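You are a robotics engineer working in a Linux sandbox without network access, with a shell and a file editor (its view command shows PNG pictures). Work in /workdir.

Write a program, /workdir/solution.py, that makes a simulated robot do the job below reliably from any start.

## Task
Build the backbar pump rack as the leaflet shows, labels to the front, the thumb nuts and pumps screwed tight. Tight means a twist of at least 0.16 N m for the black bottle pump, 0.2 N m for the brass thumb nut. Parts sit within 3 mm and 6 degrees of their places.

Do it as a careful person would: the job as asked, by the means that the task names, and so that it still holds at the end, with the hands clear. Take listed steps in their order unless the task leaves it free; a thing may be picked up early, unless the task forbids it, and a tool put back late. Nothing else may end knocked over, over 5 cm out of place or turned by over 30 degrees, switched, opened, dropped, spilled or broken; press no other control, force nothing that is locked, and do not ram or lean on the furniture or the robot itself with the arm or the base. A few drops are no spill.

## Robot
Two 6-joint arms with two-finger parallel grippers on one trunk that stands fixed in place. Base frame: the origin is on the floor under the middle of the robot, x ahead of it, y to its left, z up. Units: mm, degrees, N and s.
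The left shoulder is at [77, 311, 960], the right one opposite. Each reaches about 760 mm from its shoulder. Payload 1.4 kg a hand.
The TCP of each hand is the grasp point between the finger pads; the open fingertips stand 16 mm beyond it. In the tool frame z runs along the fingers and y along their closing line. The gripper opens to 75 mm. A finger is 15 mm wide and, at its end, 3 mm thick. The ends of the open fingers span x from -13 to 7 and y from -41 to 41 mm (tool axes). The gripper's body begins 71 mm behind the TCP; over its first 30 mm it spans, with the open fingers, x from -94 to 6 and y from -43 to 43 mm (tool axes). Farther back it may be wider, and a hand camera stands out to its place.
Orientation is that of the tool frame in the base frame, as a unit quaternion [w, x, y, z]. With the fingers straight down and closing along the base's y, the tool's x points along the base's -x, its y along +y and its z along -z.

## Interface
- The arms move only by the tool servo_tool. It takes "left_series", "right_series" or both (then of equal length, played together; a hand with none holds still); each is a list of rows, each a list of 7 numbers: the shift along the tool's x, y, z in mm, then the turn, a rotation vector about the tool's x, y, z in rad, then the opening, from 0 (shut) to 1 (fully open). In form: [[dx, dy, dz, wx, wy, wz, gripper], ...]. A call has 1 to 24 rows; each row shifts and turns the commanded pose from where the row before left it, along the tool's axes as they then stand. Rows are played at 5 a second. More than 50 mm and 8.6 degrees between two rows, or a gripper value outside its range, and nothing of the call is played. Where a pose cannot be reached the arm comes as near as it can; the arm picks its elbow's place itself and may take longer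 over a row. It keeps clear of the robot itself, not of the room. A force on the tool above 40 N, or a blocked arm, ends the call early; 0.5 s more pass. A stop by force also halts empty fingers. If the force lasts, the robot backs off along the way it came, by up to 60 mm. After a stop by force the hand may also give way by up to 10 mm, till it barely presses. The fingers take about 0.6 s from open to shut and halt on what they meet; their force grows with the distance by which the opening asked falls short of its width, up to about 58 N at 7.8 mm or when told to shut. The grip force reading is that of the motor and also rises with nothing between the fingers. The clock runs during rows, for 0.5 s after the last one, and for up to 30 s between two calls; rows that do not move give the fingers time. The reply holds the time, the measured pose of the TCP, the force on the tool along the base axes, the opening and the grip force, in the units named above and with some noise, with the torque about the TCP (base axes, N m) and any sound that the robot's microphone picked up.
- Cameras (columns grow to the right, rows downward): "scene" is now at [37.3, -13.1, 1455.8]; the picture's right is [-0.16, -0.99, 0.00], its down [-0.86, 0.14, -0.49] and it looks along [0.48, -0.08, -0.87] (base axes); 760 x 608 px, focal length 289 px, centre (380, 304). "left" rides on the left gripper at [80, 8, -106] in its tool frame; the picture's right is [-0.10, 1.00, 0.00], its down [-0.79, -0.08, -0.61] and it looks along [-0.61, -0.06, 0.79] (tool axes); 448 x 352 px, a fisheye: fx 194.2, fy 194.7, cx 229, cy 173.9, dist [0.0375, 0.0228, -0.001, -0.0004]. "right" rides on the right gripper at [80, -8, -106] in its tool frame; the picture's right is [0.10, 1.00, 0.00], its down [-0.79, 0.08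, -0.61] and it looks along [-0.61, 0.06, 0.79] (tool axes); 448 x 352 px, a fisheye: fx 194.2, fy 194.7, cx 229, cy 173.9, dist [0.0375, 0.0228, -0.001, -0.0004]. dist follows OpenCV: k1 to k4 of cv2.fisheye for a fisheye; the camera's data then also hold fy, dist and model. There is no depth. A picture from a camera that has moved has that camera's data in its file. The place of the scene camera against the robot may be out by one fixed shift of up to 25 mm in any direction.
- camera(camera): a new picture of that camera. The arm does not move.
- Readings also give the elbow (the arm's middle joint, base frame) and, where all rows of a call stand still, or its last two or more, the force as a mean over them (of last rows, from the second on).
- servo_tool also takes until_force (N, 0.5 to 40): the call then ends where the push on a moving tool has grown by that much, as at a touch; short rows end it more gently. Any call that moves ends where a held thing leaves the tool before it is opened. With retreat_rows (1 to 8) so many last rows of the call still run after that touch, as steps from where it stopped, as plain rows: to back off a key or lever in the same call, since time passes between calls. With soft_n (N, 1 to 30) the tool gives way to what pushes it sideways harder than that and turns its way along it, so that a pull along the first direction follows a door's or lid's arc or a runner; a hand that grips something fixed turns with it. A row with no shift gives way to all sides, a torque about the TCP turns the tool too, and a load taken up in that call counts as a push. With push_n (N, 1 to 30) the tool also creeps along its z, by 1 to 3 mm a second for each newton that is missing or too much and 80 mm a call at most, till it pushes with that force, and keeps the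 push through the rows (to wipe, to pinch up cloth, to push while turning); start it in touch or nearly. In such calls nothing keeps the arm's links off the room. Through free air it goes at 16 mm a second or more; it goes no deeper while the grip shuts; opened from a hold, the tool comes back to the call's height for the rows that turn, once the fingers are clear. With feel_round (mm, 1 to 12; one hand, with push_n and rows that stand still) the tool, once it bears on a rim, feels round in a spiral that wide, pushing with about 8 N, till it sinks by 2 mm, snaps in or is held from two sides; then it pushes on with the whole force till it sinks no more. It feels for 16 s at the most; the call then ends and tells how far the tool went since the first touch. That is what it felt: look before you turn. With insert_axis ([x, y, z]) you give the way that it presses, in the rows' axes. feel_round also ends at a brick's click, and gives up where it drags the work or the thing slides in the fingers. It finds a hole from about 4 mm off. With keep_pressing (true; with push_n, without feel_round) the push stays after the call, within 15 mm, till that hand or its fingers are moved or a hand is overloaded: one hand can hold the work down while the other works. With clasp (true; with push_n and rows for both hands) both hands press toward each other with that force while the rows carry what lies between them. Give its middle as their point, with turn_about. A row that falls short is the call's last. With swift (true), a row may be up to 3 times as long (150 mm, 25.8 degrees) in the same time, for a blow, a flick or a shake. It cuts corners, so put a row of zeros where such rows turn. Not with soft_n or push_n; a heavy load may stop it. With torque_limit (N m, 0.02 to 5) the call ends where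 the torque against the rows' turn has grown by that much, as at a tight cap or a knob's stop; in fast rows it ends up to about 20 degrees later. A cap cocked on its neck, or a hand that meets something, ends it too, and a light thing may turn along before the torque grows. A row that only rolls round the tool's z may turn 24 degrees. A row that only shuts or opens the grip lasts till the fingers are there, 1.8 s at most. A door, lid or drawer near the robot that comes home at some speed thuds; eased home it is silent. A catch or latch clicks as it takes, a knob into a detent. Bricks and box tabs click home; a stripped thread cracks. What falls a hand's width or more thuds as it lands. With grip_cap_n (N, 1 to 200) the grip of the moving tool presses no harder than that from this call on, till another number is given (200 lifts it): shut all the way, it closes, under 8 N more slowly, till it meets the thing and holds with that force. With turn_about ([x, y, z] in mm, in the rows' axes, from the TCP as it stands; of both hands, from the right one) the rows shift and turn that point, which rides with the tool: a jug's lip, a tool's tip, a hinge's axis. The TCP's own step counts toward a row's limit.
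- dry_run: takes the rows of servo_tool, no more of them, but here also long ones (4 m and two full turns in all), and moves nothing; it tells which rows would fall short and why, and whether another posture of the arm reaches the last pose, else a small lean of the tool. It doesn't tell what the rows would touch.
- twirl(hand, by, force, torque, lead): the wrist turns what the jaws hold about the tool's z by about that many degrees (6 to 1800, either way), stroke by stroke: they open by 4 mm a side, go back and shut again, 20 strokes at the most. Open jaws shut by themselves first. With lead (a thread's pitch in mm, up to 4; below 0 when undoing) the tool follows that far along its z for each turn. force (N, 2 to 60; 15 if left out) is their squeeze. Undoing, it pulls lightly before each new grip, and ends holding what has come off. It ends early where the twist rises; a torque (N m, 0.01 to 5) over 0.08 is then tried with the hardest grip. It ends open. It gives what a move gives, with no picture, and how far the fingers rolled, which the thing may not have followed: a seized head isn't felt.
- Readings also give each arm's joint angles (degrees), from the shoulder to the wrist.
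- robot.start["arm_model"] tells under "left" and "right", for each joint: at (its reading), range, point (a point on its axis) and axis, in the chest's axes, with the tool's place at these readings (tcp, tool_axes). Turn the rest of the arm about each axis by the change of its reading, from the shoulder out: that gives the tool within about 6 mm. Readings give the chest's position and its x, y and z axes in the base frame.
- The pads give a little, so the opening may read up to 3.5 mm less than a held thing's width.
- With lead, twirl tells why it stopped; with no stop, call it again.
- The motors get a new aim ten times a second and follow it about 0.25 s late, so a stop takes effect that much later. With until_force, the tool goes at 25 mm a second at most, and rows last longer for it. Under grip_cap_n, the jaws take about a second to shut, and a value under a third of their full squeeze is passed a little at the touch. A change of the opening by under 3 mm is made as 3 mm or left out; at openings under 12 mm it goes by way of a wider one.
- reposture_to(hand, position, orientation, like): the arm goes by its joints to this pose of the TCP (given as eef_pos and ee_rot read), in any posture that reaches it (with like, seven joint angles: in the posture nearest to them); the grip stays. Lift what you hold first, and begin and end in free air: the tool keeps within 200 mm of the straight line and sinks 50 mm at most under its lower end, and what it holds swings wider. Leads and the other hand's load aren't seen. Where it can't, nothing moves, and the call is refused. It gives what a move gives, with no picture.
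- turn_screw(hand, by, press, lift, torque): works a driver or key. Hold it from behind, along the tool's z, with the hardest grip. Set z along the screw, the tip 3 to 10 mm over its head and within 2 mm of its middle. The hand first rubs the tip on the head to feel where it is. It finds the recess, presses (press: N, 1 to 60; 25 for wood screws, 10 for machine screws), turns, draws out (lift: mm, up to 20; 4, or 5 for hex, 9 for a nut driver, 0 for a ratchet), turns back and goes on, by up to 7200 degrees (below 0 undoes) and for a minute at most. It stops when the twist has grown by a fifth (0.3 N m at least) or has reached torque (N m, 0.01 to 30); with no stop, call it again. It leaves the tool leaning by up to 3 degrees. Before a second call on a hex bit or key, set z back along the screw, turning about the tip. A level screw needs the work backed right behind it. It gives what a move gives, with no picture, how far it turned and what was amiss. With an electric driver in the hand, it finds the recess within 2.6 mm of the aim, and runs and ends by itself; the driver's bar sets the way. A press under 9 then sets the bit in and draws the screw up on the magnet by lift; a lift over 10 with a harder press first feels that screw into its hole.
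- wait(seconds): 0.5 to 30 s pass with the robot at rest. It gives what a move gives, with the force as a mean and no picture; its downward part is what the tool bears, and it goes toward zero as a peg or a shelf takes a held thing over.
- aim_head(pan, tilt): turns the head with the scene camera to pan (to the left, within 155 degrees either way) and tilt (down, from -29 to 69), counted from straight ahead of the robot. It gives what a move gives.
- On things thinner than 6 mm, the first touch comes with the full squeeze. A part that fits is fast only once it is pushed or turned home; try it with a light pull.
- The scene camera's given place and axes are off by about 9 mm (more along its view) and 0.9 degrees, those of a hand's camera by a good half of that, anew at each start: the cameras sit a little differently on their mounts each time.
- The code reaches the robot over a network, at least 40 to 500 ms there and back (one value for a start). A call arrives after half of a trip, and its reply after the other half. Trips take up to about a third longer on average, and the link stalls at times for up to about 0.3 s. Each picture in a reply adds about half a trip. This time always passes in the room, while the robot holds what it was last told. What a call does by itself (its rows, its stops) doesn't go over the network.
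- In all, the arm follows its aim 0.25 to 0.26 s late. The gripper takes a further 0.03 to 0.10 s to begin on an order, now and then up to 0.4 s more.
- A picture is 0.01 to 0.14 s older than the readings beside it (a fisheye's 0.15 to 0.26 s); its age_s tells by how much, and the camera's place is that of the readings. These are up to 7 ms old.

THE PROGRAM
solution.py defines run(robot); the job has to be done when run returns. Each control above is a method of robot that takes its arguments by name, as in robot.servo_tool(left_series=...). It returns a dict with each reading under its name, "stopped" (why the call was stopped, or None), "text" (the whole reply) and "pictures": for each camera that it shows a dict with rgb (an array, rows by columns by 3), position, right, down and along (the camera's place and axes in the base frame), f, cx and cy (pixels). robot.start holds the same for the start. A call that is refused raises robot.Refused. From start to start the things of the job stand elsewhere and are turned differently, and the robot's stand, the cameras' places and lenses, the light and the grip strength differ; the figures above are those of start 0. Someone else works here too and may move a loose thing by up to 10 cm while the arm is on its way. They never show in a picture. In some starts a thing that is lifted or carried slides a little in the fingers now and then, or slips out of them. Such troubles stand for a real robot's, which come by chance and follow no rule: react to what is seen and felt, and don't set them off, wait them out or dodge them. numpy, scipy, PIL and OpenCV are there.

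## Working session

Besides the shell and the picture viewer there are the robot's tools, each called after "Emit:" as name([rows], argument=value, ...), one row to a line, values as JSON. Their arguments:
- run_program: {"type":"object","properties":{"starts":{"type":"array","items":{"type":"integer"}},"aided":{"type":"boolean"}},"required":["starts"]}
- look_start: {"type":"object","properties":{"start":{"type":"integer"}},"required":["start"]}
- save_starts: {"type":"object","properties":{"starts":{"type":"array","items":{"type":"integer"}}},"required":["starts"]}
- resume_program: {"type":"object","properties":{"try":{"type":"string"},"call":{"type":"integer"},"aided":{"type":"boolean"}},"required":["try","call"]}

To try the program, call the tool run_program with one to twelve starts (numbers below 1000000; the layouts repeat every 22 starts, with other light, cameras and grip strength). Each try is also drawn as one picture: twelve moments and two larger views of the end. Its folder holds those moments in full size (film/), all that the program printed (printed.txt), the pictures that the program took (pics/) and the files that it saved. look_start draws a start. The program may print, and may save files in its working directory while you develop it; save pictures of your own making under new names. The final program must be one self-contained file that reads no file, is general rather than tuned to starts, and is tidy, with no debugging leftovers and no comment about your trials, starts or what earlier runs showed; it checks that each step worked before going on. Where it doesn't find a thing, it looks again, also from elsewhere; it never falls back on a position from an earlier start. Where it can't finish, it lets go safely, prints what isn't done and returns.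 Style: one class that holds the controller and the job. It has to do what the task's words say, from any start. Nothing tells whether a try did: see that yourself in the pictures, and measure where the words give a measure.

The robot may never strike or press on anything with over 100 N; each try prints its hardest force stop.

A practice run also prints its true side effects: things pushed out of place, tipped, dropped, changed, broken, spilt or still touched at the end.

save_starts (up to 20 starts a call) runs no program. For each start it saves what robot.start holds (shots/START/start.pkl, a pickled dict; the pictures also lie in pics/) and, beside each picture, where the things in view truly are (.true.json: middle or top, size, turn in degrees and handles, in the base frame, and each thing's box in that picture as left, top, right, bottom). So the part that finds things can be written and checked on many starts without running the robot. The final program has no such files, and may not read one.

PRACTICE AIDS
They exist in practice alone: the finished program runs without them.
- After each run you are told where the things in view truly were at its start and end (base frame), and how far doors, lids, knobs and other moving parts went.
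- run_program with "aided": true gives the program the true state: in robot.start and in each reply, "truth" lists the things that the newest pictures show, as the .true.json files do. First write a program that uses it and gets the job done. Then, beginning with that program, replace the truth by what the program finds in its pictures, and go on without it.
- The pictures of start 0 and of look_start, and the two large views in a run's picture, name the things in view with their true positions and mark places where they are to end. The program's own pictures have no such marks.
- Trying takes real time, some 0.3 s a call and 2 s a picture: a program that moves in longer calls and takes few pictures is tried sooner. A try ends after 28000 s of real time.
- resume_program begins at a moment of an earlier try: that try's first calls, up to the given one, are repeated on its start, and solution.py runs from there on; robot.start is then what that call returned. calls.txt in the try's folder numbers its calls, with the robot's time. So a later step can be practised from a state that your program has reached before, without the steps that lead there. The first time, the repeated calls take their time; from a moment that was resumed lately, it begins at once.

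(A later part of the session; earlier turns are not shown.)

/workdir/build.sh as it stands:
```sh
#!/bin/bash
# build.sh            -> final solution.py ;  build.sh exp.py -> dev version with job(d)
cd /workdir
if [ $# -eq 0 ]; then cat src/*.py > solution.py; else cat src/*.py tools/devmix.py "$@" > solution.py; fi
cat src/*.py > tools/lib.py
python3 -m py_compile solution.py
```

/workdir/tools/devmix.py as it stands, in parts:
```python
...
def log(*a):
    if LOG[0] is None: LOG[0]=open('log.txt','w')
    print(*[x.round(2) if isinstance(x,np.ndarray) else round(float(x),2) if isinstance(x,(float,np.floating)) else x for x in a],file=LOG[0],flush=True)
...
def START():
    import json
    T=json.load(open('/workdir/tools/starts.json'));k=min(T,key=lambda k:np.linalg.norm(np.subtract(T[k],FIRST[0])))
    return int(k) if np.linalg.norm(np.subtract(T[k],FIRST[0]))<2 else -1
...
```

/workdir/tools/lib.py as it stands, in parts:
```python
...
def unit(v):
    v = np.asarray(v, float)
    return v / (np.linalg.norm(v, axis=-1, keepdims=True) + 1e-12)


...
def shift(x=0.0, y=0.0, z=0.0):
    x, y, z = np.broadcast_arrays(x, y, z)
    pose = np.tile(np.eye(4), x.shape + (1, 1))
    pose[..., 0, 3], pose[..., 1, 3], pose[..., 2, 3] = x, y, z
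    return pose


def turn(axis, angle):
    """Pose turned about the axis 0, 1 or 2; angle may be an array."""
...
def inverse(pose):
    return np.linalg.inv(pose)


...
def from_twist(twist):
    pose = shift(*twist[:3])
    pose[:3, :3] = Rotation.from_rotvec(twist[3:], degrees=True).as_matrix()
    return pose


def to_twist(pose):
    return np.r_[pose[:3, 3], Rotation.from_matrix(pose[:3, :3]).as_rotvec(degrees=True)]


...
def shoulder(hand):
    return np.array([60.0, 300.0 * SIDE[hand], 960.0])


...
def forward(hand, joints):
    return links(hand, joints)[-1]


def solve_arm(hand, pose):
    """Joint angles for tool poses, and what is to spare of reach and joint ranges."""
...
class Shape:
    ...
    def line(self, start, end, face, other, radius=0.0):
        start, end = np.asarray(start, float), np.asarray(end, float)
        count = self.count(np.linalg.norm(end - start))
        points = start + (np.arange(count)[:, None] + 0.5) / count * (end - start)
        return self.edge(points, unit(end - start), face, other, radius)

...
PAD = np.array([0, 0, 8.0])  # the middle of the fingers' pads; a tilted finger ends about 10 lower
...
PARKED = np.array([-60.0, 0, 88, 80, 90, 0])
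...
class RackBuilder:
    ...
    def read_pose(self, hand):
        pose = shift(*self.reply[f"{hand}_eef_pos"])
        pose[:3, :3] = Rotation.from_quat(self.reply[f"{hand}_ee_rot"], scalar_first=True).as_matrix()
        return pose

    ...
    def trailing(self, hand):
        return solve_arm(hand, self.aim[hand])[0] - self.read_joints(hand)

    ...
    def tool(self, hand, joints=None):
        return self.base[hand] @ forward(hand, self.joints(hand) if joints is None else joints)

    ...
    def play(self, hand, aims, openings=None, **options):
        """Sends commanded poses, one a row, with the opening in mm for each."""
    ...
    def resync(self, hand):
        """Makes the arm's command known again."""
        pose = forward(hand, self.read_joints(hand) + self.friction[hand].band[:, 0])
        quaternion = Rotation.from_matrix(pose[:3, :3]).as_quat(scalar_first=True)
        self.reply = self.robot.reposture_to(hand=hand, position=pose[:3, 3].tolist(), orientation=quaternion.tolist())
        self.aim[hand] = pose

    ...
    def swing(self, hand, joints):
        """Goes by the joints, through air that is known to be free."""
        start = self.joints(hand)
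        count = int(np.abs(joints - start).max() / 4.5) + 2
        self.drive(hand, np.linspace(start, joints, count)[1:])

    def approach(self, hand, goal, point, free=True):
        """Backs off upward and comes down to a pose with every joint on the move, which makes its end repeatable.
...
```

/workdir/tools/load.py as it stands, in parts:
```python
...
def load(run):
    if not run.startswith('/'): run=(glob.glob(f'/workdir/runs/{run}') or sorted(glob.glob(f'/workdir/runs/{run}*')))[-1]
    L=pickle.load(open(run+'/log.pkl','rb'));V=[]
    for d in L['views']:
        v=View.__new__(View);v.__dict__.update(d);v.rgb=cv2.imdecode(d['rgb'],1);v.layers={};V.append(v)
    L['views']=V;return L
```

```bash
cd /workdir/tools && cat plot.py; cat > fr4.py <<'E'
import pickle,sys
from lib import *
W,H=1500,150
rows=[]
for run,hand0 in [a.split(':') for a in sys.argv[1:]]:
    L=pickle.load(open(f'/workdir/runs/{run}/log.pkl','rb'));N=L['calls'][-1][0]
    im=np.full((6*H,W//len(sys.argv[1:]),3),255,np.uint8);w=im.shape[1]
    for j in range(6):
        for v in (-1,0,1): cv2.line(im,(0,int(j*H+H/2-v*40)),(w,int(j*H+H/2-v*40)),(200,200,200) if v else (0,0,0))
    for n,hand,read,trail,r,side,free,band,path,joints,held in L['drives']:
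        if hand[0]!=hand0 or len(path)<4: continue
        mv=path[-1]-path[-3]
        for j in range(6):
            if not free: cv2.circle(im,(int(n/N*w),j*H+4),1,(0,0,0),-1);continue
            if abs(mv[j])>.3 and abs(path[-1,j]-path[-4,j])>.8:
                cv2.circle(im,(int(n/N*w),int(j*H+H/2-trail[j]*40)),3,(0,0,255) if mv[j]>0 else (255,0,0),-1 if held else 1)
    rows.append(im)
cv2.imwrite('/workdir/v/a.png',np.hstack(rows))
E
rm -f ../v/a.png; python3 fr4.py 027_start2:l 027_start1:r
```

```text
import numpy as np,cv2
def plots(fn,items,cols=3,w=520,h=330):
    W=np.full((-(-len(items)//cols)*h,cols*w,3),255,np.uint8)
    C=[(200,0,0),(0,0,220),(0,150,0),(0,150,200),(150,0,150),(0,0,0)]
    for k,(title,series) in enumerate(items):
        im=W[k//cols*h:(k//cols+1)*h,k%cols*w:(k%cols+1)*w]
        xs=np.concatenate([s[0] for s in series]);ys=np.concatenate([s[1] for s in series])
        x0,x1,y0,y1=xs.min(),xs.max()+1e-9,ys.min(),ys.max()+1e-9
        f=lambda x,y:(int(50+(x-x0)/(x1-x0)*(w-60)),int(h-22-(y-y0)/(y1-y0)*(h-45)))
        for t in np.linspace(0,1,5):
            y=y0+t*(y1-y0);x=x0+t*(x1-x0)
            cv2.line(im,f(x0,y),f(x1,y),(230,)*3);cv2.putText(im,'%.2f'%y,(2,f(x0,y)[1]+4),0,.38,0)
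            cv2.putText(im,'%.1f'%x,(f(x,y0)[0]-18,h-5),0,.38,0)
        cv2.line(im,f(x0,0),f(x1,0),(120,)*3);cv2.putText(im,title,(60,14),0,.45,0)
        for c,s in zip(C*5,series):
            P=[f(*p) for p in zip(s[0],s[1])]
            for p in P: cv2.circle(im,p,2,c,-1)
            if len(s)>2: cv2.polylines(im,[np.array(P)],False,c)
    cv2.imwrite(fn,W)
```

View /workdir/v/a.png

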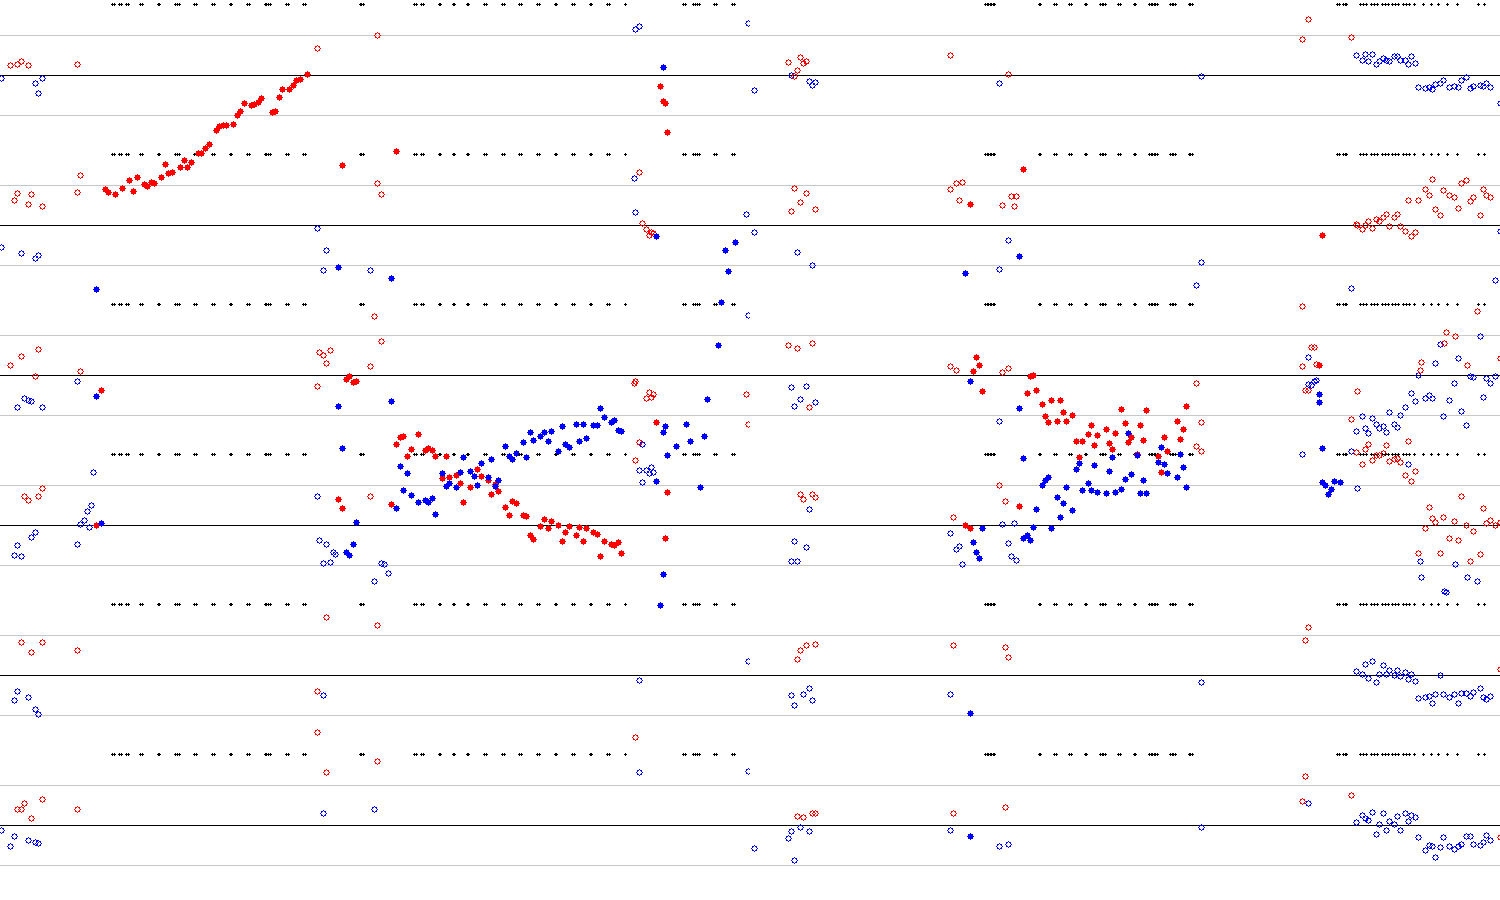

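```bash
cd /workdir/tools && cat > fr5.py <<'E'
import pickle,sys
from lib import *
np.set_printoptions(precision=2,suppress=True,linewidth=200,floatmode='fixed',sign=' ')
L=pickle.load(open(f'/workdir/runs/{sys.argv[1]}/log.pkl','rb'));hand=sys.argv[2];a,b=map(int,sys.argv[3:5])
def rp(r):
    p=shift(*r[f'{hand}_eef_pos']);p[:3,:3]=Rotation.from_quat(r[f'{hand}_ee_rot'],scalar_first=True).as_matrix();return p
def tw(r): return from_twist(np.r_[r[:3],np.degrees(r[3:6])])
free={d[0]:d[6] for d in L['drives']}
A=None;last=None
for n,name,kw,r in L['calls']:
    if name=='reposture_to' and kw['hand']==hand:
        p=shift(*kw['position']);p[:3,:3]=Rotation.from_quat(kw['orientation'],scalar_first=True).as_matrix();A=[p.copy() for _ in range(4)]
    if name=='servo_tool' and f'{hand}_series' in kw and A:
        rows=np.array(kw[f'{hand}_series'])
        M=np.eye(4)
        for w in rows:
            A[0]=A[0]@tw(w);M=M@tw(w)
            A[2]=A[2]@tw(np.r_[0,0,0,w[3:6]])@shift(*w[:3])
        R=last[:3,:3]
        A[1]=A[1].copy();A[1][:3,3]+=R@M[:3,3];A[1][:3,:3]=R@M[:3,:3]@R.T@A[1][:3,:3]
        if r['stopped']: A=[rp(r) for _ in A]
        if a<=n<=b and (n-a)%int(sys.argv[5])<1.5 and free.get(n):
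            m=rp(r);print(n,*[np.r_[(x-m)[:3,3],to_twist(x@inverse(m))[3:]] for x in A[:3]])
    if f'{hand}_eef_pos' in r: last=rp(r)
E
python3 fr5.py 027_start2 left 40 360 12
```

```text
52 [ -3.10  -1.49 -11.54   0.14   1.82   0.74] [-5.33 -5.46 -3.98  0.93  2.07  2.38] [-56.25 -44.59  17.52   0.14   1.82   0.74]
53 [ -3.80  -1.85 -12.46  -0.04   2.29   0.61] [-5.99 -5.82 -4.92  0.75  2.54  2.25] [-57.17 -45.15  16.58  -0.04   2.29   0.61]
76 [ 0.07  0.21 -2.82  0.79 -0.08  0.34] [-2.42 -3.17 12.31  2.06  2.70  2.07] [-44.64 -45.70  15.57   0.79  -0.08   0.34]
88 [ 0.40 -1.01 -3.66  0.50 -0.08  0.45] [-2.33 -4.38 11.52  1.76  2.70  2.19] [-46.15 -45.86  13.37   0.50  -0.08   0.45]
113 [-0.80 -2.29 -8.75  0.54 -0.03  0.63] [-4.04 -6.14  6.33  1.79  2.71  2.43] [-51.38 -46.96   5.23   0.54  -0.03   0.63]
125 [ -2.09  -3.40 -16.62   0.04   0.60   0.37] [-5.58 -7.17 -1.43  1.27  3.34  2.19] [-54.01 -48.50  -4.09   0.04   0.60   0.37]
137 [ -3.82  -3.27 -22.61   0.39   2.03  -0.05] [-7.39 -7.11 -7.67  1.60  4.74  1.88] [-58.28 -47.70 -10.71   0.39   2.03  -0.05]
149 [ -4.50  -0.51 -25.83   1.18   2.62  -0.10] [ -8.30  -4.25 -10.52   2.46   5.30   2.22] [-61.47 -43.33 -16.22   1.18   2.62  -0.10]
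161 [ -5.35  -4.82 -29.70  -0.18   2.86  -0.60] [ -9.32  -8.85 -14.64   1.16   5.62   1.34] [-65.16 -46.90 -20.83  -0.18   2.86  -0.60]
184 [ 1.17 -7.92  5.51 -0.89 -1.49 -0.55] [ -7.17 -12.21  25.17   2.34  -4.75  -0.32] [-64.70 -53.68   9.86  -0.89  -1.49  -0.55]
197 [ 0.93 -4.30  1.42 -0.37 -0.45 -0.12] [-9.62 -9.16 17.72  3.47 -2.89  2.97] [-79.48 -50.63  10.56  -0.37  -0.45  -0.12]
221 [-3.18 -3.82 -8.56  0.23  0.36 -0.24] [-13.45  -8.37   6.58   2.44  -0.87   3.44] [-81.45 -51.71   4.20   0.23   0.36  -0.24]
232 [ 0.35 -4.06 -2.83  0.20  0.42 -0.20] [-7.69 -9.19 11.79  2.58 -0.57  3.58] [-80.48 -50.06  10.28   0.20   0.42  -0.20]
244 [-0.27 -5.93 -7.83  0.63  0.06  0.24] [ -8.59 -11.02   6.82   2.84  -0.96   4.13] [-100.73  -42.14    5.36    0.63    0.06    0.24]
256 [ 0.88 -6.79 -2.94  0.47 -0.26  0.46] [ -7.48 -11.82  11.67   2.70  -1.27   4.33] [-119.81  -32.81   10.31    0.47   -0.26    0.46]
268 [ 1.37 -6.26 -2.97  0.43 -0.12  0.58] [ -7.25 -11.53  11.52   2.56  -1.12   4.53] [-138.80  -18.83   10.45    0.43   -0.12    0.58]
280 [ 0.48 -7.14 -3.89  0.69 -0.00  0.65] [ -8.23 -12.57  10.53   2.83  -1.00   4.62] [-158.05   -8.31    9.69    0.69   -0.00    0.65]
292 [ 1.36 -6.37 -4.81  0.62  0.14  0.60] [ -7.54 -11.92   9.59   2.73  -0.84   4.59] [-173.80    2.41    9.02    0.62    0.14    0.60]
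304 [ 2.59 -7.62 -3.29  0.47  0.07  0.60] [ -6.42 -13.36  11.10   2.65  -0.91   4.54] [-192.04   13.21   10.36    0.47    0.07    0.60]
328 [ 1.42 -7.41 -3.47  0.72  0.28  0.54] [ -7.69 -13.20  10.78   2.87  -0.70   4.52] [-226.67   34.39   10.17    0.72    0.28    0.54]
340 [ 1.93 -6.90 -4.49  0.82  0.33  0.71] [ -7.24 -12.65   9.54   2.93  -0.65   4.73] [-243.68   45.30    9.57    0.82    0.33    0.71]
352 [ 2.86 -7.00 -3.90  0.64  0.21  0.46] [ -6.36 -12.81  10.02   2.80  -0.76   4.45] [-256.27   54.03    9.79    0.64    0.21    0.46]
```

```bash
cd /workdir/tools && cat > fr6.py <<'E'
import pickle,sys
from lib import *
np.set_printoptions(precision=1,suppress=True,linewidth=200,floatmode='fixed',sign=' ')
L=pickle.load(open(f'/workdir/runs/{sys.argv[1]}/log.pkl','rb'))
a,b,k=map(int,sys.argv[2:5]);C={c[0]:c for c in L['calls']};i=0
for n,hand,read,trail,run,side,free,band,path,joints,held in L['drives']:
    if a<=n<=b and (free or k==1):
        i+=1
        if i%k==0:
            r=C[n][3];d=forward(hand,read+trail)-forward(hand,read)
            print(n,'F' if free else 'c','q',read,'trail',trail,'xyz',d[:3,3],'F',np.array(r[hand+'_ft_force']),'spare %.0f'%solve_arm(hand,forward(hand,read))[1])
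E
python3 fr6.py 027_start2 60 200 5; python3 fr6.py 027_start2 228 375 5; python3 fr6.py 027_start1 180 300 5
```

```text
74 F q [  38.1   48.7   79.1   12.9  157.2   45.7] trail [ 0.1  1.1 -1.0  0.9  0.9  1.0] xyz [ 0.2  0.2 -4.3] F [ 2.3 -1.4  1.3] spare 42
86 F q [  38.0   49.0   79.0   13.1  157.5   45.9] trail [ 0.1  1.1 -0.9  0.4  0.9  0.7] xyz [ 0.6 -0.1 -3.6] F [-0.5  0.3  0.9] spare 41
98 F q [  38.3   49.5   78.1   14.9  157.7   46.9] trail [ 0.2  1.3 -0.7  0.0  0.7  0.4] xyz [ 0.2 -1.0 -6.5] F [ 3.9 -2.7  1.0] spare 41
113 F q [  38.0   49.2   79.8   10.6  158.6   44.6] trail [ 0.4  1.8 -1.3  1.0  1.0  1.3] xyz [-0.8 -2.3 -8.8] F [-1.3  0.6  1.6] spare 39
125 F q [  37.8   49.3   80.3    9.8  159.3   43.9] trail [ 0.4  2.5 -1.3  1.6  0.3  2.4] xyz [ -2.1  -3.4 -16.6] F [-0.6 -0.7  3.4] spare 37
137 F q [  39.2   49.5   81.5    6.7  161.6   43.6] trail [ 0.4  2.8 -1.4  2.6 -0.6  2.4] xyz [ -3.8  -3.3 -22.6] F [-5.0  5.6  4.5] spare 33
149 F q [  38.7   49.4   83.5    1.5  161.4   39.9] trail [ 0.2  3.2 -1.4  3.1 -0.4  2.1] xyz [ -4.5  -0.5 -25.8] F [-2.5  2.9  6.2] spare 33
165 F q [  38.5   48.9   80.8   11.3  159.4   46.5] trail [ 0.4  3.4 -0.7  2.3 -1.7  3.0] xyz [ -6.7  -3.7 -32.6] F [ 0.0  0.0  6.5] spare 37
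181 F q [  41.1   47.2   79.6   19.2  159.6   50.2] trail [ 0.7 -0.1 -3.0  3.5 -0.4  2.3] xyz [  1.3 -10.4  11.8] F [ 0.4  0.1 -2.5] spare 37
190 F q [  16.1   16.6  121.7    4.2  102.6   13.3] trail [ 1.0  0.8  0.4 -0.7  1.3  1.4] xyz [-2.2 -4.1 -5.8] F [ 0.4  0.1  2.3] spare 107
199 F q [ 26.8  48.4  62.9  30.4  77.8 -16.7] trail [ 0.3  0.1 -0.0 -0.8 -0.2  0.2] xyz [ 0.9 -4.1  0.7] F [-0.5 -0.3  0.1] spare 47
238 F q [  40.5   50.3   65.1   17.0  113.9   19.4] trail [ 0.6  1.1 -1.5  0.6  0.9 -0.0] xyz [-0.5 -5.1 -2.0] F [-4.6  5.1 -1.0] spare 51
252 F q [  40.5   49.7   67.5   13.3  114.1   18.3] trail [ 0.7  1.5 -2.6  1.3  1.2  0.4] xyz [ 0.5 -6.8 -0.4] F [-5.4  4.4 -1.1] spare 56
264 F q [  40.5   48.9   68.4   12.0  114.0   17.7] trail [ 0.7  2.0 -3.2  1.7  1.3  0.5] xyz [ 1.3 -7.0 -2.1] F [-5.1  5.4 -0.6] spare 58
278 F q [  40.6   47.8   70.1   11.7  114.2   17.9] trail [ 0.7  2.0 -2.6  1.2  1.1  0.4] xyz [ 0.7 -6.9 -4.7] F [-2.4  2.1 -0.2] spare 61
290 F q [  40.5   49.3   66.9   13.9  114.1   18.3] trail [ 0.6  2.2 -3.5  1.7  1.4  0.3] xyz [ 2.6 -6.3 -1.9] F [-2.1  1.8 -1.1] spare 55
302 F q [  40.3   49.6   65.8   14.3  113.7   18.0] trail [ 0.6  2.4 -4.0  2.3  1.1  0.4] xyz [ 2.0 -7.0 -2.4] F [-4.3  3.7 -0.3] spare 52
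314 F q [  40.9   47.4   70.1   11.2  114.4   17.8] trail [ 0.7  2.3 -3.7  2.3  1.2  0.3] xyz [ 1.0 -6.8 -3.7] F [-0.9  1.0  1.3] spare 61
328 F q [  40.1   48.0   68.7   12.3  113.9   17.5] trail [ 0.7  2.4 -4.0  2.5  1.2  0.6] xyz [ 1.4 -7.4 -3.5] F [-3.9  3.0 -0.5] spare 58
340 F q [  40.5   46.9   70.9   10.5  113.8   17.2] trail [ 0.7  2.5 -4.0  2.5  1.3  0.6] xyz [ 1.9 -6.9 -4.5] F [ 2.3 -1.9  0.7] spare 63
352 F q [  40.2   48.1   68.2   12.8  113.7   17.5] trail [ 0.6  2.6 -4.2  2.4  1.0  0.4] xyz [ 2.9 -7.0 -3.9] F [-2.2  2.6  1.0] spare 57
366 F q [ -3.5  -5.4 142.4  -7.2  80.1  -9.4] trail [ 2.1  0.0 -1.7  1.1  2.4  1.6] xyz [ 6.2 -7.5  7.4] F [-2.4  0.4  0.2] spare 65
374 F q [ -2.7 -12.3 129.4  11.6  81.5  -9.7] trail [ 2.1 -0.3 -2.7  2.6  2.1  1.3] xyz [ 2.5 -8.4 13.0] F [ 0.0  0.1 -2.8] spare 91
191 F q [ 36.9  51.8  58.0  32.4  73.2 -14.9] trail [ 0.0  0.2 -0.7  1.0  0.4  0.1] xyz [ 0.1 -1.3  1.0] F [ 4.2  1.9  2.4] spare 38
203 F q [ 37.0  52.1  56.5  33.9  73.0 -15.0] trail [ 0.1  0.1 -0.6  0.2  0.6  0.1] xyz [ 1.9  0.6  1.9] F [-1.5 -1.6  0.5] spare 36
215 F q [ 37.0  51.8  57.8  32.6  73.1 -15.0] trail [ 0.0  0.2 -2.1  1.5  0.5  0.1] xyz [ 2.7  0.8  7.8] F [ 5.0  2.8  1.1] spare 38
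227 F q [ 36.9  52.4  56.4  34.0  73.0 -15.3] trail [ 0.1  0.1 -1.5  0.8  0.7  0.2] xyz [ 2.8  1.5  6.6] F [ 1.7  1.3 -0.2] spare 35
243 F q [ 36.9  50.7  58.7  31.7  72.9 -14.7] trail [ 0.1  0.5 -0.9  0.9  0.8 -0.0] xyz [ 0.6 -0.9 -1.8] F [-3.9 -3.4  0.1] spare 39
255 F q [ 36.7  52.5  55.2  34.8  72.7 -15.5] trail [ 0.2  0.3 -1.3  0.8  1.0  0.3] xyz [ 2.0  0.6  3.3] F [ 2.4  0.6  1.1] spare 33
271 F q [ 37.0  52.5  54.9  34.1  73.0 -15.0] trail [ 0.1  0.4 -1.6  1.5  0.7  0.1] xyz [ 1.0 -0.9  2.5] F [ 2.1  1.7  0.8] spare 33
285 F q [ 36.7  51.5  58.2  32.9  72.5 -15.2] trail [ 0.1 -0.3 -0.8  0.9  0.9 -0.0] xyz [ 0.9 -0.7  5.3] F [-0.1  0.9  1.1] spare 38
300 F q [  28.5   50.4   55.0   65.1  112.5   68.6] trail [-0.0 -0.9  0.1 -0.3 -0.5 -0.3] xyz [ 1.2 -1.7  7.1] F [ 3.0 -2.5 -0.3] spare 33
```

```bash
cd /workdir && cat > tools/ex17.py <<'E'
def job(d):
    h='left';d.swing(h,PARKED);d.resync(h);v=START()
    q=np.array([-20,34,67,20,114,18.]);d.swing(h,q);G=d.tool(h);A=d.aim[h].copy();log('variant',v,A[:3,3])
    rad=unit((A[:3,3]-shoulder(h))*[1,1,0]);down=[shift(z=z)@A for z in np.arange(14,-1,-2.)];up=[shift(z=z)@A for z in (5,10)]
    for k in range(30):
        if v==0: d.play(h,up+down)
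        if v==1:
            f=np.linspace(1,0,8);d.play(h,up+[shift(z=14)@A]+[shift(*p[:3,3])@turn(2,3*s)@shift(*-p[:3,3])@p@turn(1,1.2*s) for p,s in zip(down,f)])
        if v==2: d.play(h,[shift(*(r*rad))@A for r in (-5,-10,-14,-12,-10,-8,-6,-4,-2,0)])
        if v==3:
            for _ in range(3): d.play(h,[A])
            if k%3: continue
            d.play(h,up+down)
        if v==4:
            b=d.friction[h].band.copy();d.approach(h,G,PAD);d.friction[h].band=b
        if v==5: d.play(h,[A@turn(1,a) for a in (2,4,3.5,3,2.5,2,1.5,1,.5,0)])
        if v==6: d.play(h,[shift(z=z)@A for z in (20,0)])
        if v==7: d.play(h,[shift(z=z)@A for z in (10,20)]);d.play(h,[shift(z=z)@A for z in (14,8,4,2,0)])
        m=d.read_pose(h);log('T',k,d.trailing(h),(d.aim[h]-m)[:3,3],(d.aim[h]-m)[:3,3]@rad)
E
./build.sh tools/ex17.py
```

```text
(no output)
```

Emit:
run_program(starts=[0,1,2,3,4,5,6,7], aided=true)

```text
start 0: the program ran to its end; ended at 85 s after 33 calls; force stops 0; side effects: none; picture: runs/028_start0/film.png
truly, at the start (base frame, mm): purple backbar bottle middle [518.0, 163.0, 801.0], turned 148.0 degrees; purple name tag middle [405.0, 32.0, 763.0], turned -95.0 degrees; orange backbar bottle middle [572.0, 326.0, 801.0], turned -89.0 degrees; orange name tag middle [399.0, -40.0, 763.0], turned -95.0 degrees; green backbar bottle middle [749.0, 290.0, 801.0], turned 25.0 degrees; green name tag middle [411.0, 104.0, 763.0], turned -95.0 degrees; white keeper plate middle [549.0, -238.0, 756.0], turned -1.0 degrees; black drip pan middle [632.0, -324.0, 748.0], turned 3.0 degrees; steel drip grate middle [608.0, -409.0, 752.0], turned -10.0 degrees; black bottle pump middle [479.0, 248.0, 816.0], turned -90.0 degrees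; black bottle pump middle [554.0, 248.0, 816.0], turned -90.0 degrees; black bottle pump middle [629.0, 248.0, 816.0], turned -90.0 degrees; brass thumb nut middle [400.0, -163.0, 746.0], turned -78.0 degrees; brass thumb nut middle [444.0, -368.0, 746.0], turned -118.0 degrees; wooden tag holder middle [405.0, 32.0, 748.0], turned -95.0 degrees; small yellow t-shirt middle [538.0, 558.0, 770.0], its own corners (two of the hem, then the upper outer ends) [[522.0, 593.0, 748.0], [520.0, 566.0, 741.0], [452.0, 501.0, 741.0], [638.0, 587.0, 741.0]], the middle of its top edge [563.0, 516.0, 741.0], 21% lying open
truly, at the end (base frame, mm): purple backbar bottle middle [518.0, 163.0, 801.0], turned 148.0 degrees; purple name tag middle [405.0, 32.0, 763.0], turned -95.0 degrees; orange backbar bottle middle [572.0, 326.0, 801.0], turned -89.0 degrees; orange name tag middle [399.0, -40.0, 763.0], turned -95.0 degrees; green backbar bottle middle [749.0, 290.0, 801.0], turned 25.0 degrees; green name tag middle [411.0, 104.0, 763.0], turned -95.0 degrees; white keeper plate middle [549.0, -238.0, 756.0], turned -1.0 degrees; black drip pan middle [632.0, -324.0, 748.0], turned 3.0 degrees; steel drip grate middle [608.0, -409.0, 752.0], turned -10.0 degrees; black bottle pump middle [479.0, 248.0, 816.0], turned -90.0 degrees; black bottle pump middle [554.0, 248.0, 816.0], turned -90.0 degrees; black bottle pump middle [629.0, 248.0, 816.0], turned -90.0 degrees; brass thumb nut middle [400.0, -163.0, 746.0], turned -78.0 degrees; brass thumb nut middle [444.0, -368.0, 746.0], turned -118.0 degrees; small yellow t-shirt middle [538.0, 558.0, 770.0], its own corners (two of the hem, then the upper outer ends) [[522.0, 593.0, 748.0], [520.0, 566.0, 741.0], [452.0, 501.0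, 741.0], [638.0, 587.0, 741.0]], the middle of its top edge [563.0, 516.0, 741.0], 21% lying open; wooden tag holder middle [405.0, 32.0, 748.0], turned -95.0 degrees

start 1: the program ran to its end; ended at 94 s after 33 calls; force stops 0; side effects: none; picture: runs/028_start1/film.png
truly, at the start (base frame, mm): purple backbar bottle middle [544.0, 145.0, 801.0], turned -5.0 degrees; purple name tag middle [352.0, 23.0, 763.0], turned -97.0 degrees; orange backbar bottle middle [641.0, 284.0, 801.0], turned -100.0 degrees; orange name tag middle [343.0, -48.0, 763.0], turned -97.0 degrees; green backbar bottle middle [446.0, 326.0, 801.0], turned -152.0 degrees; green name tag middle [360.0, 95.0, 763.0], turned -97.0 degrees; white keeper plate middle [421.0, -215.0, 756.0], turned -2.0 degrees; black drip pan middle [566.0, -313.0, 748.0], turned 2.0 degrees; steel drip grate middle [507.0, -420.0, 752.0], turned -7.0 degrees; black bottle pump middle [379.0, 248.0, 816.0], turned -90.0 degrees; black bottle pump middle [454.0, 248.0, 816.0], turned -90.0 degrees; black bottle pump middle [529.0, 248.0, 816.0], turned -90.0 degrees; brass thumb nut middle [301.0, -325.0, 746.0], turned -99.0 degrees; brass thumb nut middle [356.0, -314.0, 746.0], turned -72.0 degrees; wooden plate rest middle [421.0, -215.0, 747.0], turned -92.0 degrees; small yellow t-shirt middle [438.0, 558.0, 770.0], its own corners (two of the hem, then the upper outer ends) [[422.0, 593.0, 748.0], [420.0, 566.0, 741.0], [352.0, 501.0, 741.0], [538.0, 587.0, 741.0]], the middle of its top edge [463.0, 516.0, 741.0], 21% lying open
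truly, at the end (base frame, mm): purple backbar bottle middle [544.0, 145.0, 801.0], turned -5.0 degrees; purple name tag middle [352.0, 23.0, 763.0], turned -97.0 degrees; orange backbar bottle middle [641.0, 284.0, 801.0], turned -100.0 degrees; orange name tag middle [343.0, -48.0, 763.0], turned -97.0 degrees; green backbar bottle middle [446.0, 326.0, 801.0], turned -152.0 degrees; green name tag middle [360.0, 95.0, 763.0], turned -97.0 degrees; white keeper plate middle [421.0, -215.0, 756.0], turned -2.0 degrees; black drip pan middle [566.0, -313.0, 748.0], turned 2.0 degrees; steel drip grate middle [507.0, -420.0, 752.0], turned -7.0 degrees; black bottle pump middle [379.0, 248.0, 816.0], turned -90.0 degrees; black bottle pump middle [454.0, 248.0, 816.0], turned -90.0 degrees; black bottle pump middle [529.0, 248.0, 816.0], turned -90.0 degrees; brass thumb nut middle [301.0, -325.0, 746.0], turned -99.0 degrees; brass thumb nut middle [356.0, -314.0, 746.0], turned -72.0 degrees; wooden plate rest middle [421.0, -215.0, 747.0], turned -92.0 degrees; small yellow t-shirt middle [438.0, 558.0, 770.0], its own corners (two of the hem, then the upper outer ends) [[422.0, 593.0, 748.0], [420.0, 566.0, 741.0], [352.0, 501.0, 741.0], [538.0, 587.0, 741.0]], the middle of its top edge [463.0, 516.0, 741.0], 21% lying open

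start 2: the program ran to its end; ended at 90 s after 33 calls; force stops 0; side effects: none; picture: runs/028_start2/film.png
truly, at the start (base frame, mm): purple backbar bottle middle [727.0, 324.0, 801.0], turned -167.0 degrees; purple name tag middle [386.0, 82.0, 763.0], turned -85.0 degrees; orange backbar bottle middle [469.0, 212.0, 801.0], turned 139.0 degrees; orange name tag middle [393.0, 10.0, 763.0], turned -85.0 degrees; green backbar bottle middle [586.0, 205.0, 801.0], turned 84.0 degrees; green name tag middle [380.0, 154.0, 763.0], turned -85.0 degrees; white keeper plate middle [503.0, -169.0, 756.0], turned -1.0 degrees; black drip pan middle [533.0, -271.0, 748.0], turned -165.0 degrees; steel drip grate middle [554.0, -381.0, 752.0], turned 171.0 degrees; black bottle pump middle [429.0, 298.0, 816.0], turned -90.0 degrees; black bottle pump middle [504.0, 298.0, 816.0], turned -90.0 degrees; black bottle pump middle [579.0, 298.0, 816.0], turned -90.0 degrees; brass thumb nut middle [341.0, -253.0, 746.0], turned -73.0 degrees; brass thumb nut middle [356.0, -375.0, 746.0], turned -72.0 degrees; wooden tag holder middle [386.0, 82.0, 748.0], turned -85.0 degrees; wooden plate rest middle [503.0, -169.0, 747.0], turned -91.0 degrees
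truly, at the end (base frame, mm): purple backbar bottle middle [727.0, 324.0, 801.0], turned -167.0 degrees; purple name tag middle [386.0, 82.0, 763.0], turned -85.0 degrees; orange backbar bottle middle [469.0, 212.0, 801.0], turned 139.0 degrees; orange name tag middle [393.0, 10.0, 763.0], turned -85.0 degrees; green backbar bottle middle [586.0, 205.0, 801.0], turned 84.0 degrees; green name tag middle [380.0, 154.0, 763.0], turned -85.0 degrees; white keeper plate middle [503.0, -169.0, 756.0], turned -1.0 degrees; black drip pan middle [533.0, -271.0, 748.0], turned -165.0 degrees; steel drip grate middle [554.0, -381.0, 752.0], turned 171.0 degrees; black bottle pump middle [429.0, 298.0, 816.0], turned -90.0 degrees; black bottle pump middle [504.0, 298.0, 816.0], turned -90.0 degrees; black bottle pump middle [579.0, 298.0, 816.0], turned -90.0 degrees; brass thumb nut middle [341.0, -253.0, 746.0], turned -73.0 degrees; brass thumb nut middle [356.0, -375.0, 746.0], turned -72.0 degrees; small yellow t-shirt middle [488.0, 608.0, 770.0], its own corners (two of the hem, then the upper outer ends) [[472.0, 643.0, 748.0], [470.0, 616.0, 741.0], [402.0, 551.0, 741.0], [588.0, 637.0, 741.0]], the middle of its top edge [513.0, 566.0, 741.0], 21% lying open; wooden plate rest middle [503.0, -169.0, 747.0], turned -91.0 degrees

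start 3: the program ran to its end; ended at 144 s after 103 calls; force stops 0; side effects: none; picture: runs/028_start3/film.png
truly, at the start (base frame, mm): purple backbar bottle middle [731.0, 281.0, 801.0], turned -17.0 degrees; purple name tag middle [378.0, 24.0, 763.0], turned -71.0 degrees; orange backbar bottle middle [348.0, 343.0, 801.0], turned -158.0 degrees; orange name tag middle [401.0, -44.0, 763.0], turned -71.0 degrees; green backbar bottle middle [653.0, 270.0, 801.0], turned -155.0 degrees; green name tag middle [355.0, 92.0, 763.0], turned -71.0 degrees; white keeper plate middle [502.0, -180.0, 756.0], turned -5.0 degrees; black drip pan middle [515.0, -383.0, 748.0], turned 177.0 degrees; steel drip grate middle [550.0, -306.0, 752.0], turned -2.0 degrees; black bottle pump middle [429.0, 298.0, 816.0], turned -90.0 degrees; black bottle pump middle [504.0, 298.0, 816.0], turned -90.0 degrees; black bottle pump middle [579.0, 298.0, 816.0], turned -90.0 degrees; brass thumb nut middle [349.0, -248.0, 746.0], turned 33.0 degrees; brass thumb nut middle [377.0, -360.0, 746.0], turned -100.0 degrees; wooden tag holder middle [378.0, 24.0, 748.0], turned -71.0 degrees; wooden plate rest middle [502.0, -180.0, 747.0], turned -95.0 degrees
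truly, at the end (base frame, mm): purple backbar bottle middle [731.0, 281.0, 801.0], turned -17.0 degrees; purple name tag middle [378.0, 24.0, 763.0], turned -71.0 degrees; orange backbar bottle middle [348.0, 343.0, 801.0], turned -158.0 degrees; orange name tag middle [401.0, -44.0, 763.0], turned -71.0 degrees; green backbar bottle middle [653.0, 270.0, 801.0], turned -155.0 degrees; green name tag middle [355.0, 92.0, 763.0], turned -71.0 degrees; white keeper plate middle [502.0, -180.0, 756.0], turned -5.0 degrees; black drip pan middle [515.0, -383.0, 748.0], turned 177.0 degrees; steel drip grate middle [550.0, -306.0, 752.0], turned -2.0 degrees; black bottle pump middle [429.0, 298.0, 816.0], turned -90.0 degrees; black bottle pump middle [504.0, 298.0, 816.0], turned -90.0 degrees; black bottle pump middle [579.0, 298.0, 816.0], turned -90.0 degrees; brass thumb nut middle [349.0, -248.0, 746.0], turned 33.0 degrees; brass thumb nut middle [377.0, -360.0, 746.0], turned -100.0 degrees; small yellow t-shirt middle [488.0, 608.0, 770.0], its own corners (two of the hem, then the upper outer ends) [[472.0, 643.0, 748.0], [470.0, 616.0, 741.0], [402.0, 551.0, 741.0], [588.0, 637.0, 741.0]], the middle of its top edge [513.0, 566.0, 741.0], 21% lying open; wooden tag holder middle [378.0, 24.0, 748.0], turned -71.0 degrees

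start 4: the program ran to its end; ended at 102 s after 33 calls; force stops 0; side effects: none; picture: runs/028_start4/film.png
truly, at the start (base frame, mm): purple backbar bottle middle [459.0, 258.0, 801.0], turned 33.0 degrees; purple name tag middle [389.0, 25.0, 763.0], turned -78.0 degrees; orange backbar bottle middle [459.0, 436.0, 801.0], turned -47.0 degrees; orange name tag middle [404.0, -46.0, 763.0], turned -78.0 degrees; green backbar bottle middle [375.0, 207.0, 801.0], turned -12.0 degrees; green name tag middle [375.0, 95.0, 763.0], turned -78.0 degrees; white keeper plate middle [498.0, -133.0, 756.0], turned 0.0 degrees; black drip pan middle [527.0, -207.0, 748.0], turned 1.0 degrees; steel drip grate middle [545.0, -304.0, 752.0], turned -163.0 degrees; black bottle pump middle [429.0, 348.0, 816.0], turned -90.0 degrees; black bottle pump middle [504.0, 348.0, 816.0], turned -90.0 degrees; black bottle pump middle [579.0, 348.0, 816.0], turned -90.0 degrees; brass thumb nut middle [350.0, -249.0, 746.0], turned -39.0 degrees; brass thumb nut middle [372.0, -312.0, 746.0], turned -111.0 degrees; wooden tag holder middle [389.0, 25.0, 748.0], turned -78.0 degrees; wooden plate rest middle [498.0, -133.0, 747.0], turned -90.0 degrees
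truly, at the end (base frame, mm): purple backbar bottle middle [459.0, 258.0, 801.0], turned 33.0 degrees; purple name tag middle [389.0, 25.0, 763.0], turned -78.0 degrees; orange backbar bottle middle [459.0, 436.0, 801.0], turned -47.0 degrees; orange name tag middle [404.0, -46.0, 763.0], turned -78.0 degrees; green backbar bottle middle [375.0, 207.0, 801.0], turned -12.0 degrees; green name tag middle [375.0, 95.0, 763.0], turned -78.0 degrees; white keeper plate middle [498.0, -133.0, 756.0], turned 0.0 degrees; black drip pan middle [527.0, -207.0, 748.0], turned 1.0 degrees; steel drip grate middle [545.0, -304.0, 752.0], turned -163.0 degrees; black bottle pump middle [429.0, 348.0, 816.0], turned -90.0 degrees; black bottle pump middle [504.0, 348.0, 816.0], turned -90.0 degrees; black bottle pump middle [579.0, 348.0, 816.0], turned -90.0 degrees; brass thumb nut middle [350.0, -249.0, 746.0], turned -39.0 degrees; brass thumb nut middle [372.0, -312.0, 746.0], turned -111.0 degrees; small yellow t-shirt middle [488.0, 658.0, 770.0], its own corners (two of the hem, then the upper outer ends) [[472.0, 693.0, 748.0], [470.0, 666.0, 741.0], [402.0, 601.0, 741.0], [588.0, 687.0, 741.0]], the middle of its top edge [513.0, 616.0, 741.0], 21% lying open; wooden tag holder middle [389.0, 25.0, 748.0], turned -78.0 degrees

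start 5: the program ran to its end; ended at 91 s after 33 calls; force stops 0; side effects: none; picture: runs/028_start5/film.png
truly, at the start (base frame, mm): purple backbar bottle middle [591.0, 315.0, 801.0], turned 39.0 degrees; purple name tag middle [425.0, -14.0, 763.0], turned -108.0 degrees; orange backbar bottle middle [755.0, 265.0, 801.0], turned 76.0 degrees; orange name tag middle [403.0, -83.0, 763.0], turned -108.0 degrees; green backbar bottle middle [507.0, 165.0, 801.0], turned -54.0 degrees; green name tag middle [447.0, 54.0, 763.0], turned -108.0 degrees; white keeper plate middle [550.0, -222.0, 756.0], turned -3.0 degrees; black drip pan middle [598.0, -299.0, 748.0], turned -1.0 degrees; steel drip grate middle [571.0, -411.0, 752.0], turned -29.0 degrees; black bottle pump middle [479.0, 248.0, 816.0], turned -90.0 degrees; black bottle pump middle [554.0, 248.0, 816.0], turned -90.0 degrees; black bottle pump middle [629.0, 248.0, 816.0], turned -90.0 degrees; brass thumb nut middle [455.0, -287.0, 746.0], turned -85.0 degrees; brass thumb nut middle [439.0, -372.0, 746.0], turned -103.0 degrees; wooden tag holder middle [425.0, -14.0, 748.0], turned -108.0 degrees; small yellow t-shirt middle [538.0, 558.0, 770.0], its own corners (two of the hem, then the upper outer ends) [[522.0, 593.0, 748.0], [520.0, 566.0, 741.0], [452.0, 501.0, 741.0], [638.0, 587.0, 741.0]], the middle of its top edge [563.0, 516.0, 741.0], 21% lying open
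truly, at the end (base frame, mm): purple backbar bottle middle [591.0, 315.0, 801.0], turned 39.0 degrees; purple name tag middle [425.0, -14.0, 763.0], turned -108.0 degrees; orange backbar bottle middle [755.0, 265.0, 801.0], turned 76.0 degrees; orange name tag middle [403.0, -83.0, 763.0], turned -108.0 degrees; green backbar bottle middle [507.0, 165.0, 801.0], turned -54.0 degrees; green name tag middle [447.0, 54.0, 763.0], turned -108.0 degrees; white keeper plate middle [550.0, -222.0, 756.0], turned -3.0 degrees; black drip pan middle [598.0, -299.0, 748.0], turned -1.0 degrees; steel drip grate middle [571.0, -411.0, 752.0], turned -29.0 degrees; black bottle pump middle [479.0, 248.0, 816.0], turned -90.0 degrees; black bottle pump middle [554.0, 248.0, 816.0], turned -90.0 degrees; black bottle pump middle [629.0, 248.0, 816.0], turned -90.0 degrees; brass thumb nut middle [455.0, -287.0, 746.0], turned -85.0 degrees; brass thumb nut middle [439.0, -372.0, 746.0], turned -103.0 degrees; small yellow t-shirt middle [538.0, 558.0, 770.0], its own corners (two of the hem, then the upper outer ends) [[522.0, 593.0, 748.0], [520.0, 566.0, 741.0], [452.0, 501.0, 741.0], [638.0, 587.0, 741.0]], the middle of its top edge [563.0, 516.0, 741.0], 21% lying open; wooden tag holder middle [425.0, -14.0, 748.0], turned -108.0 degrees

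start 6: the program ran to its end; ended at 39 s after 33 calls; force stops 0; side effects: none; picture: runs/028_start6/film.png
truly, at the start (base frame, mm): purple backbar bottle middle [360.0, 403.0, 801.0], turned 101.0 degrees; purple name tag middle [402.0, 33.0, 763.0], turned -90.0 degrees; orange backbar bottle middle [566.0, 260.0, 801.0], turned -131.0 degrees; orange name tag middle [402.0, -39.0, 763.0], turned -90.0 degrees; green backbar bottle middle [529.0, 426.0, 801.0], turned 48.0 degrees; green name tag middle [401.0, 105.0, 763.0], turned -90.0 degrees; white keeper plate middle [495.0, -136.0, 756.0], turned 1.0 degrees; black drip pan middle [535.0, -227.0, 748.0], turned -2.0 degrees; steel drip grate middle [640.0, -299.0, 752.0], turned 179.0 degrees; black bottle pump middle [429.0, 348.0, 816.0], turned -90.0 degrees; black bottle pump middle [504.0, 348.0, 816.0], turned -90.0 degrees; black bottle pump middle [579.0, 348.0, 816.0], turned -90.0 degrees; brass thumb nut middle [371.0, -198.0, 746.0], turned -80.0 degrees; brass thumb nut middle [354.0, -301.0, 746.0], turned 132.0 degrees; wooden tag holder middle [402.0, 33.0, 748.0], turned -90.0 degrees; wooden plate rest middle [495.0, -136.0, 747.0], turned -89.0 degrees
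truly, at the end (base frame, mm): purple backbar bottle middle [360.0, 403.0, 801.0], turned 101.0 degrees; purple name tag middle [402.0, 33.0, 763.0], turned -90.0 degrees; orange backbar bottle middle [566.0, 260.0, 801.0], turned -131.0 degrees; orange name tag middle [402.0, -39.0, 763.0], turned -90.0 degrees; green backbar bottle middle [529.0, 426.0, 801.0], turned 48.0 degrees; green name tag middle [401.0, 105.0, 763.0], turned -90.0 degrees; white keeper plate middle [495.0, -136.0, 756.0], turned 1.0 degrees; black drip pan middle [535.0, -227.0, 748.0], turned -2.0 degrees; steel drip grate middle [640.0, -299.0, 752.0], turned 179.0 degrees; black bottle pump middle [429.0, 348.0, 816.0], turned -90.0 degrees; black bottle pump middle [504.0, 348.0, 816.0], turned -90.0 degrees; black bottle pump middle [579.0, 348.0, 816.0], turned -90.0 degrees; brass thumb nut middle [371.0, -198.0, 746.0], turned -80.0 degrees; brass thumb nut middle [354.0, -301.0, 746.0], turned 132.0 degrees; wooden tag holder middle [402.0, 33.0, 748.0], turned -90.0 degrees; small yellow t-shirt middle [488.0, 658.0, 770.0], its own corners (two of the hem, then the upper outer ends) [[472.0, 693.0, 748.0], [470.0, 666.0, 741.0], [402.0, 601.0, 741.0], [588.0, 687.0, 741.0]], the middle of its top edge [513.0, 616.0, 741.0], 21% lying open

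start 7: the program ran to its end; ended at 85 s after 63 calls; force stops 0; side effects: none; picture: runs/028_start7/film.png
truly, at the start (base frame, mm): purple backbar bottle middle [512.0, 245.0, 801.0], turned -6.0 degrees; purple name tag middle [433.0, 49.0, 763.0], turned -103.0 degrees; orange backbar bottle middle [740.0, 381.0, 801.0], turned -129.0 degrees; orange name tag middle [417.0, -21.0, 763.0], turned -103.0 degrees; green backbar bottle middle [411.0, 222.0, 801.0], turned -129.0 degrees; green name tag middle [449.0, 119.0, 763.0], turned -103.0 degrees; white keeper plate middle [531.0, -126.0, 756.0], turned -5.0 degrees; black drip pan middle [575.0, -200.0, 748.0], turned 2.0 degrees; steel drip grate middle [591.0, -307.0, 752.0], turned 20.0 degrees; black bottle pump middle [479.0, 348.0, 816.0], turned -90.0 degrees; black bottle pump middle [554.0, 348.0, 816.0], turned -90.0 degrees; black bottle pump middle [629.0, 348.0, 816.0], turned -90.0 degrees; brass thumb nut middle [436.0, -187.0, 746.0], turned -97.0 degrees; brass thumb nut middle [429.0, -301.0, 746.0], turned -80.0 degrees; small yellow t-shirt middle [538.0, 658.0, 770.0], its own corners (two of the hem, then the upper outer ends) [[522.0, 693.0, 748.0], [520.0, 666.0, 741.0], [452.0, 601.0, 741.0], [638.0, 687.0, 741.0]], the middle of its top edge [563.0, 616.0, 741.0], 21% lying open
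truly, at the end (base frame, mm): purple backbar bottle middle [512.0, 245.0, 801.0], turned -6.0 degrees; purple name tag middle [433.0, 49.0, 763.0], turned -103.0 degrees; orange backbar bottle middle [740.0, 381.0, 801.0], turned -129.0 degrees; orange name tag middle [417.0, -21.0, 763.0], turned -103.0 degrees; green backbar bottle middle [411.0, 222.0, 801.0], turned -129.0 degrees; green name tag middle [449.0, 119.0, 763.0], turned -103.0 degrees; white keeper plate middle [531.0, -126.0, 756.0], turned -5.0 degrees; black drip pan middle [575.0, -200.0, 748.0], turned 2.0 degrees; steel drip grate middle [591.0, -307.0, 752.0], turned 20.0 degrees; black bottle pump middle [479.0, 348.0, 816.0], turned -90.0 degrees; black bottle pump middle [554.0, 348.0, 816.0], turned -90.0 degrees; black bottle pump middle [629.0, 348.0, 816.0], turned -90.0 degrees; brass thumb nut middle [436.0, -187.0, 746.0], turned -97.0 degrees; brass thumb nut middle [429.0, -301.0, 746.0], turned -80.0 degrees; small yellow t-shirt middle [538.0, 658.0, 770.0], its own corners (two of the hem, then the upper outer ends) [[522.0, 693.0, 748.0], [520.0, 666.0, 741.0], [452.0, 601.0, 741.0], [638.0, 687.0, 741.0]], the middle of its top edge [563.0, 616.0, 741.0], 21% lying open
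```

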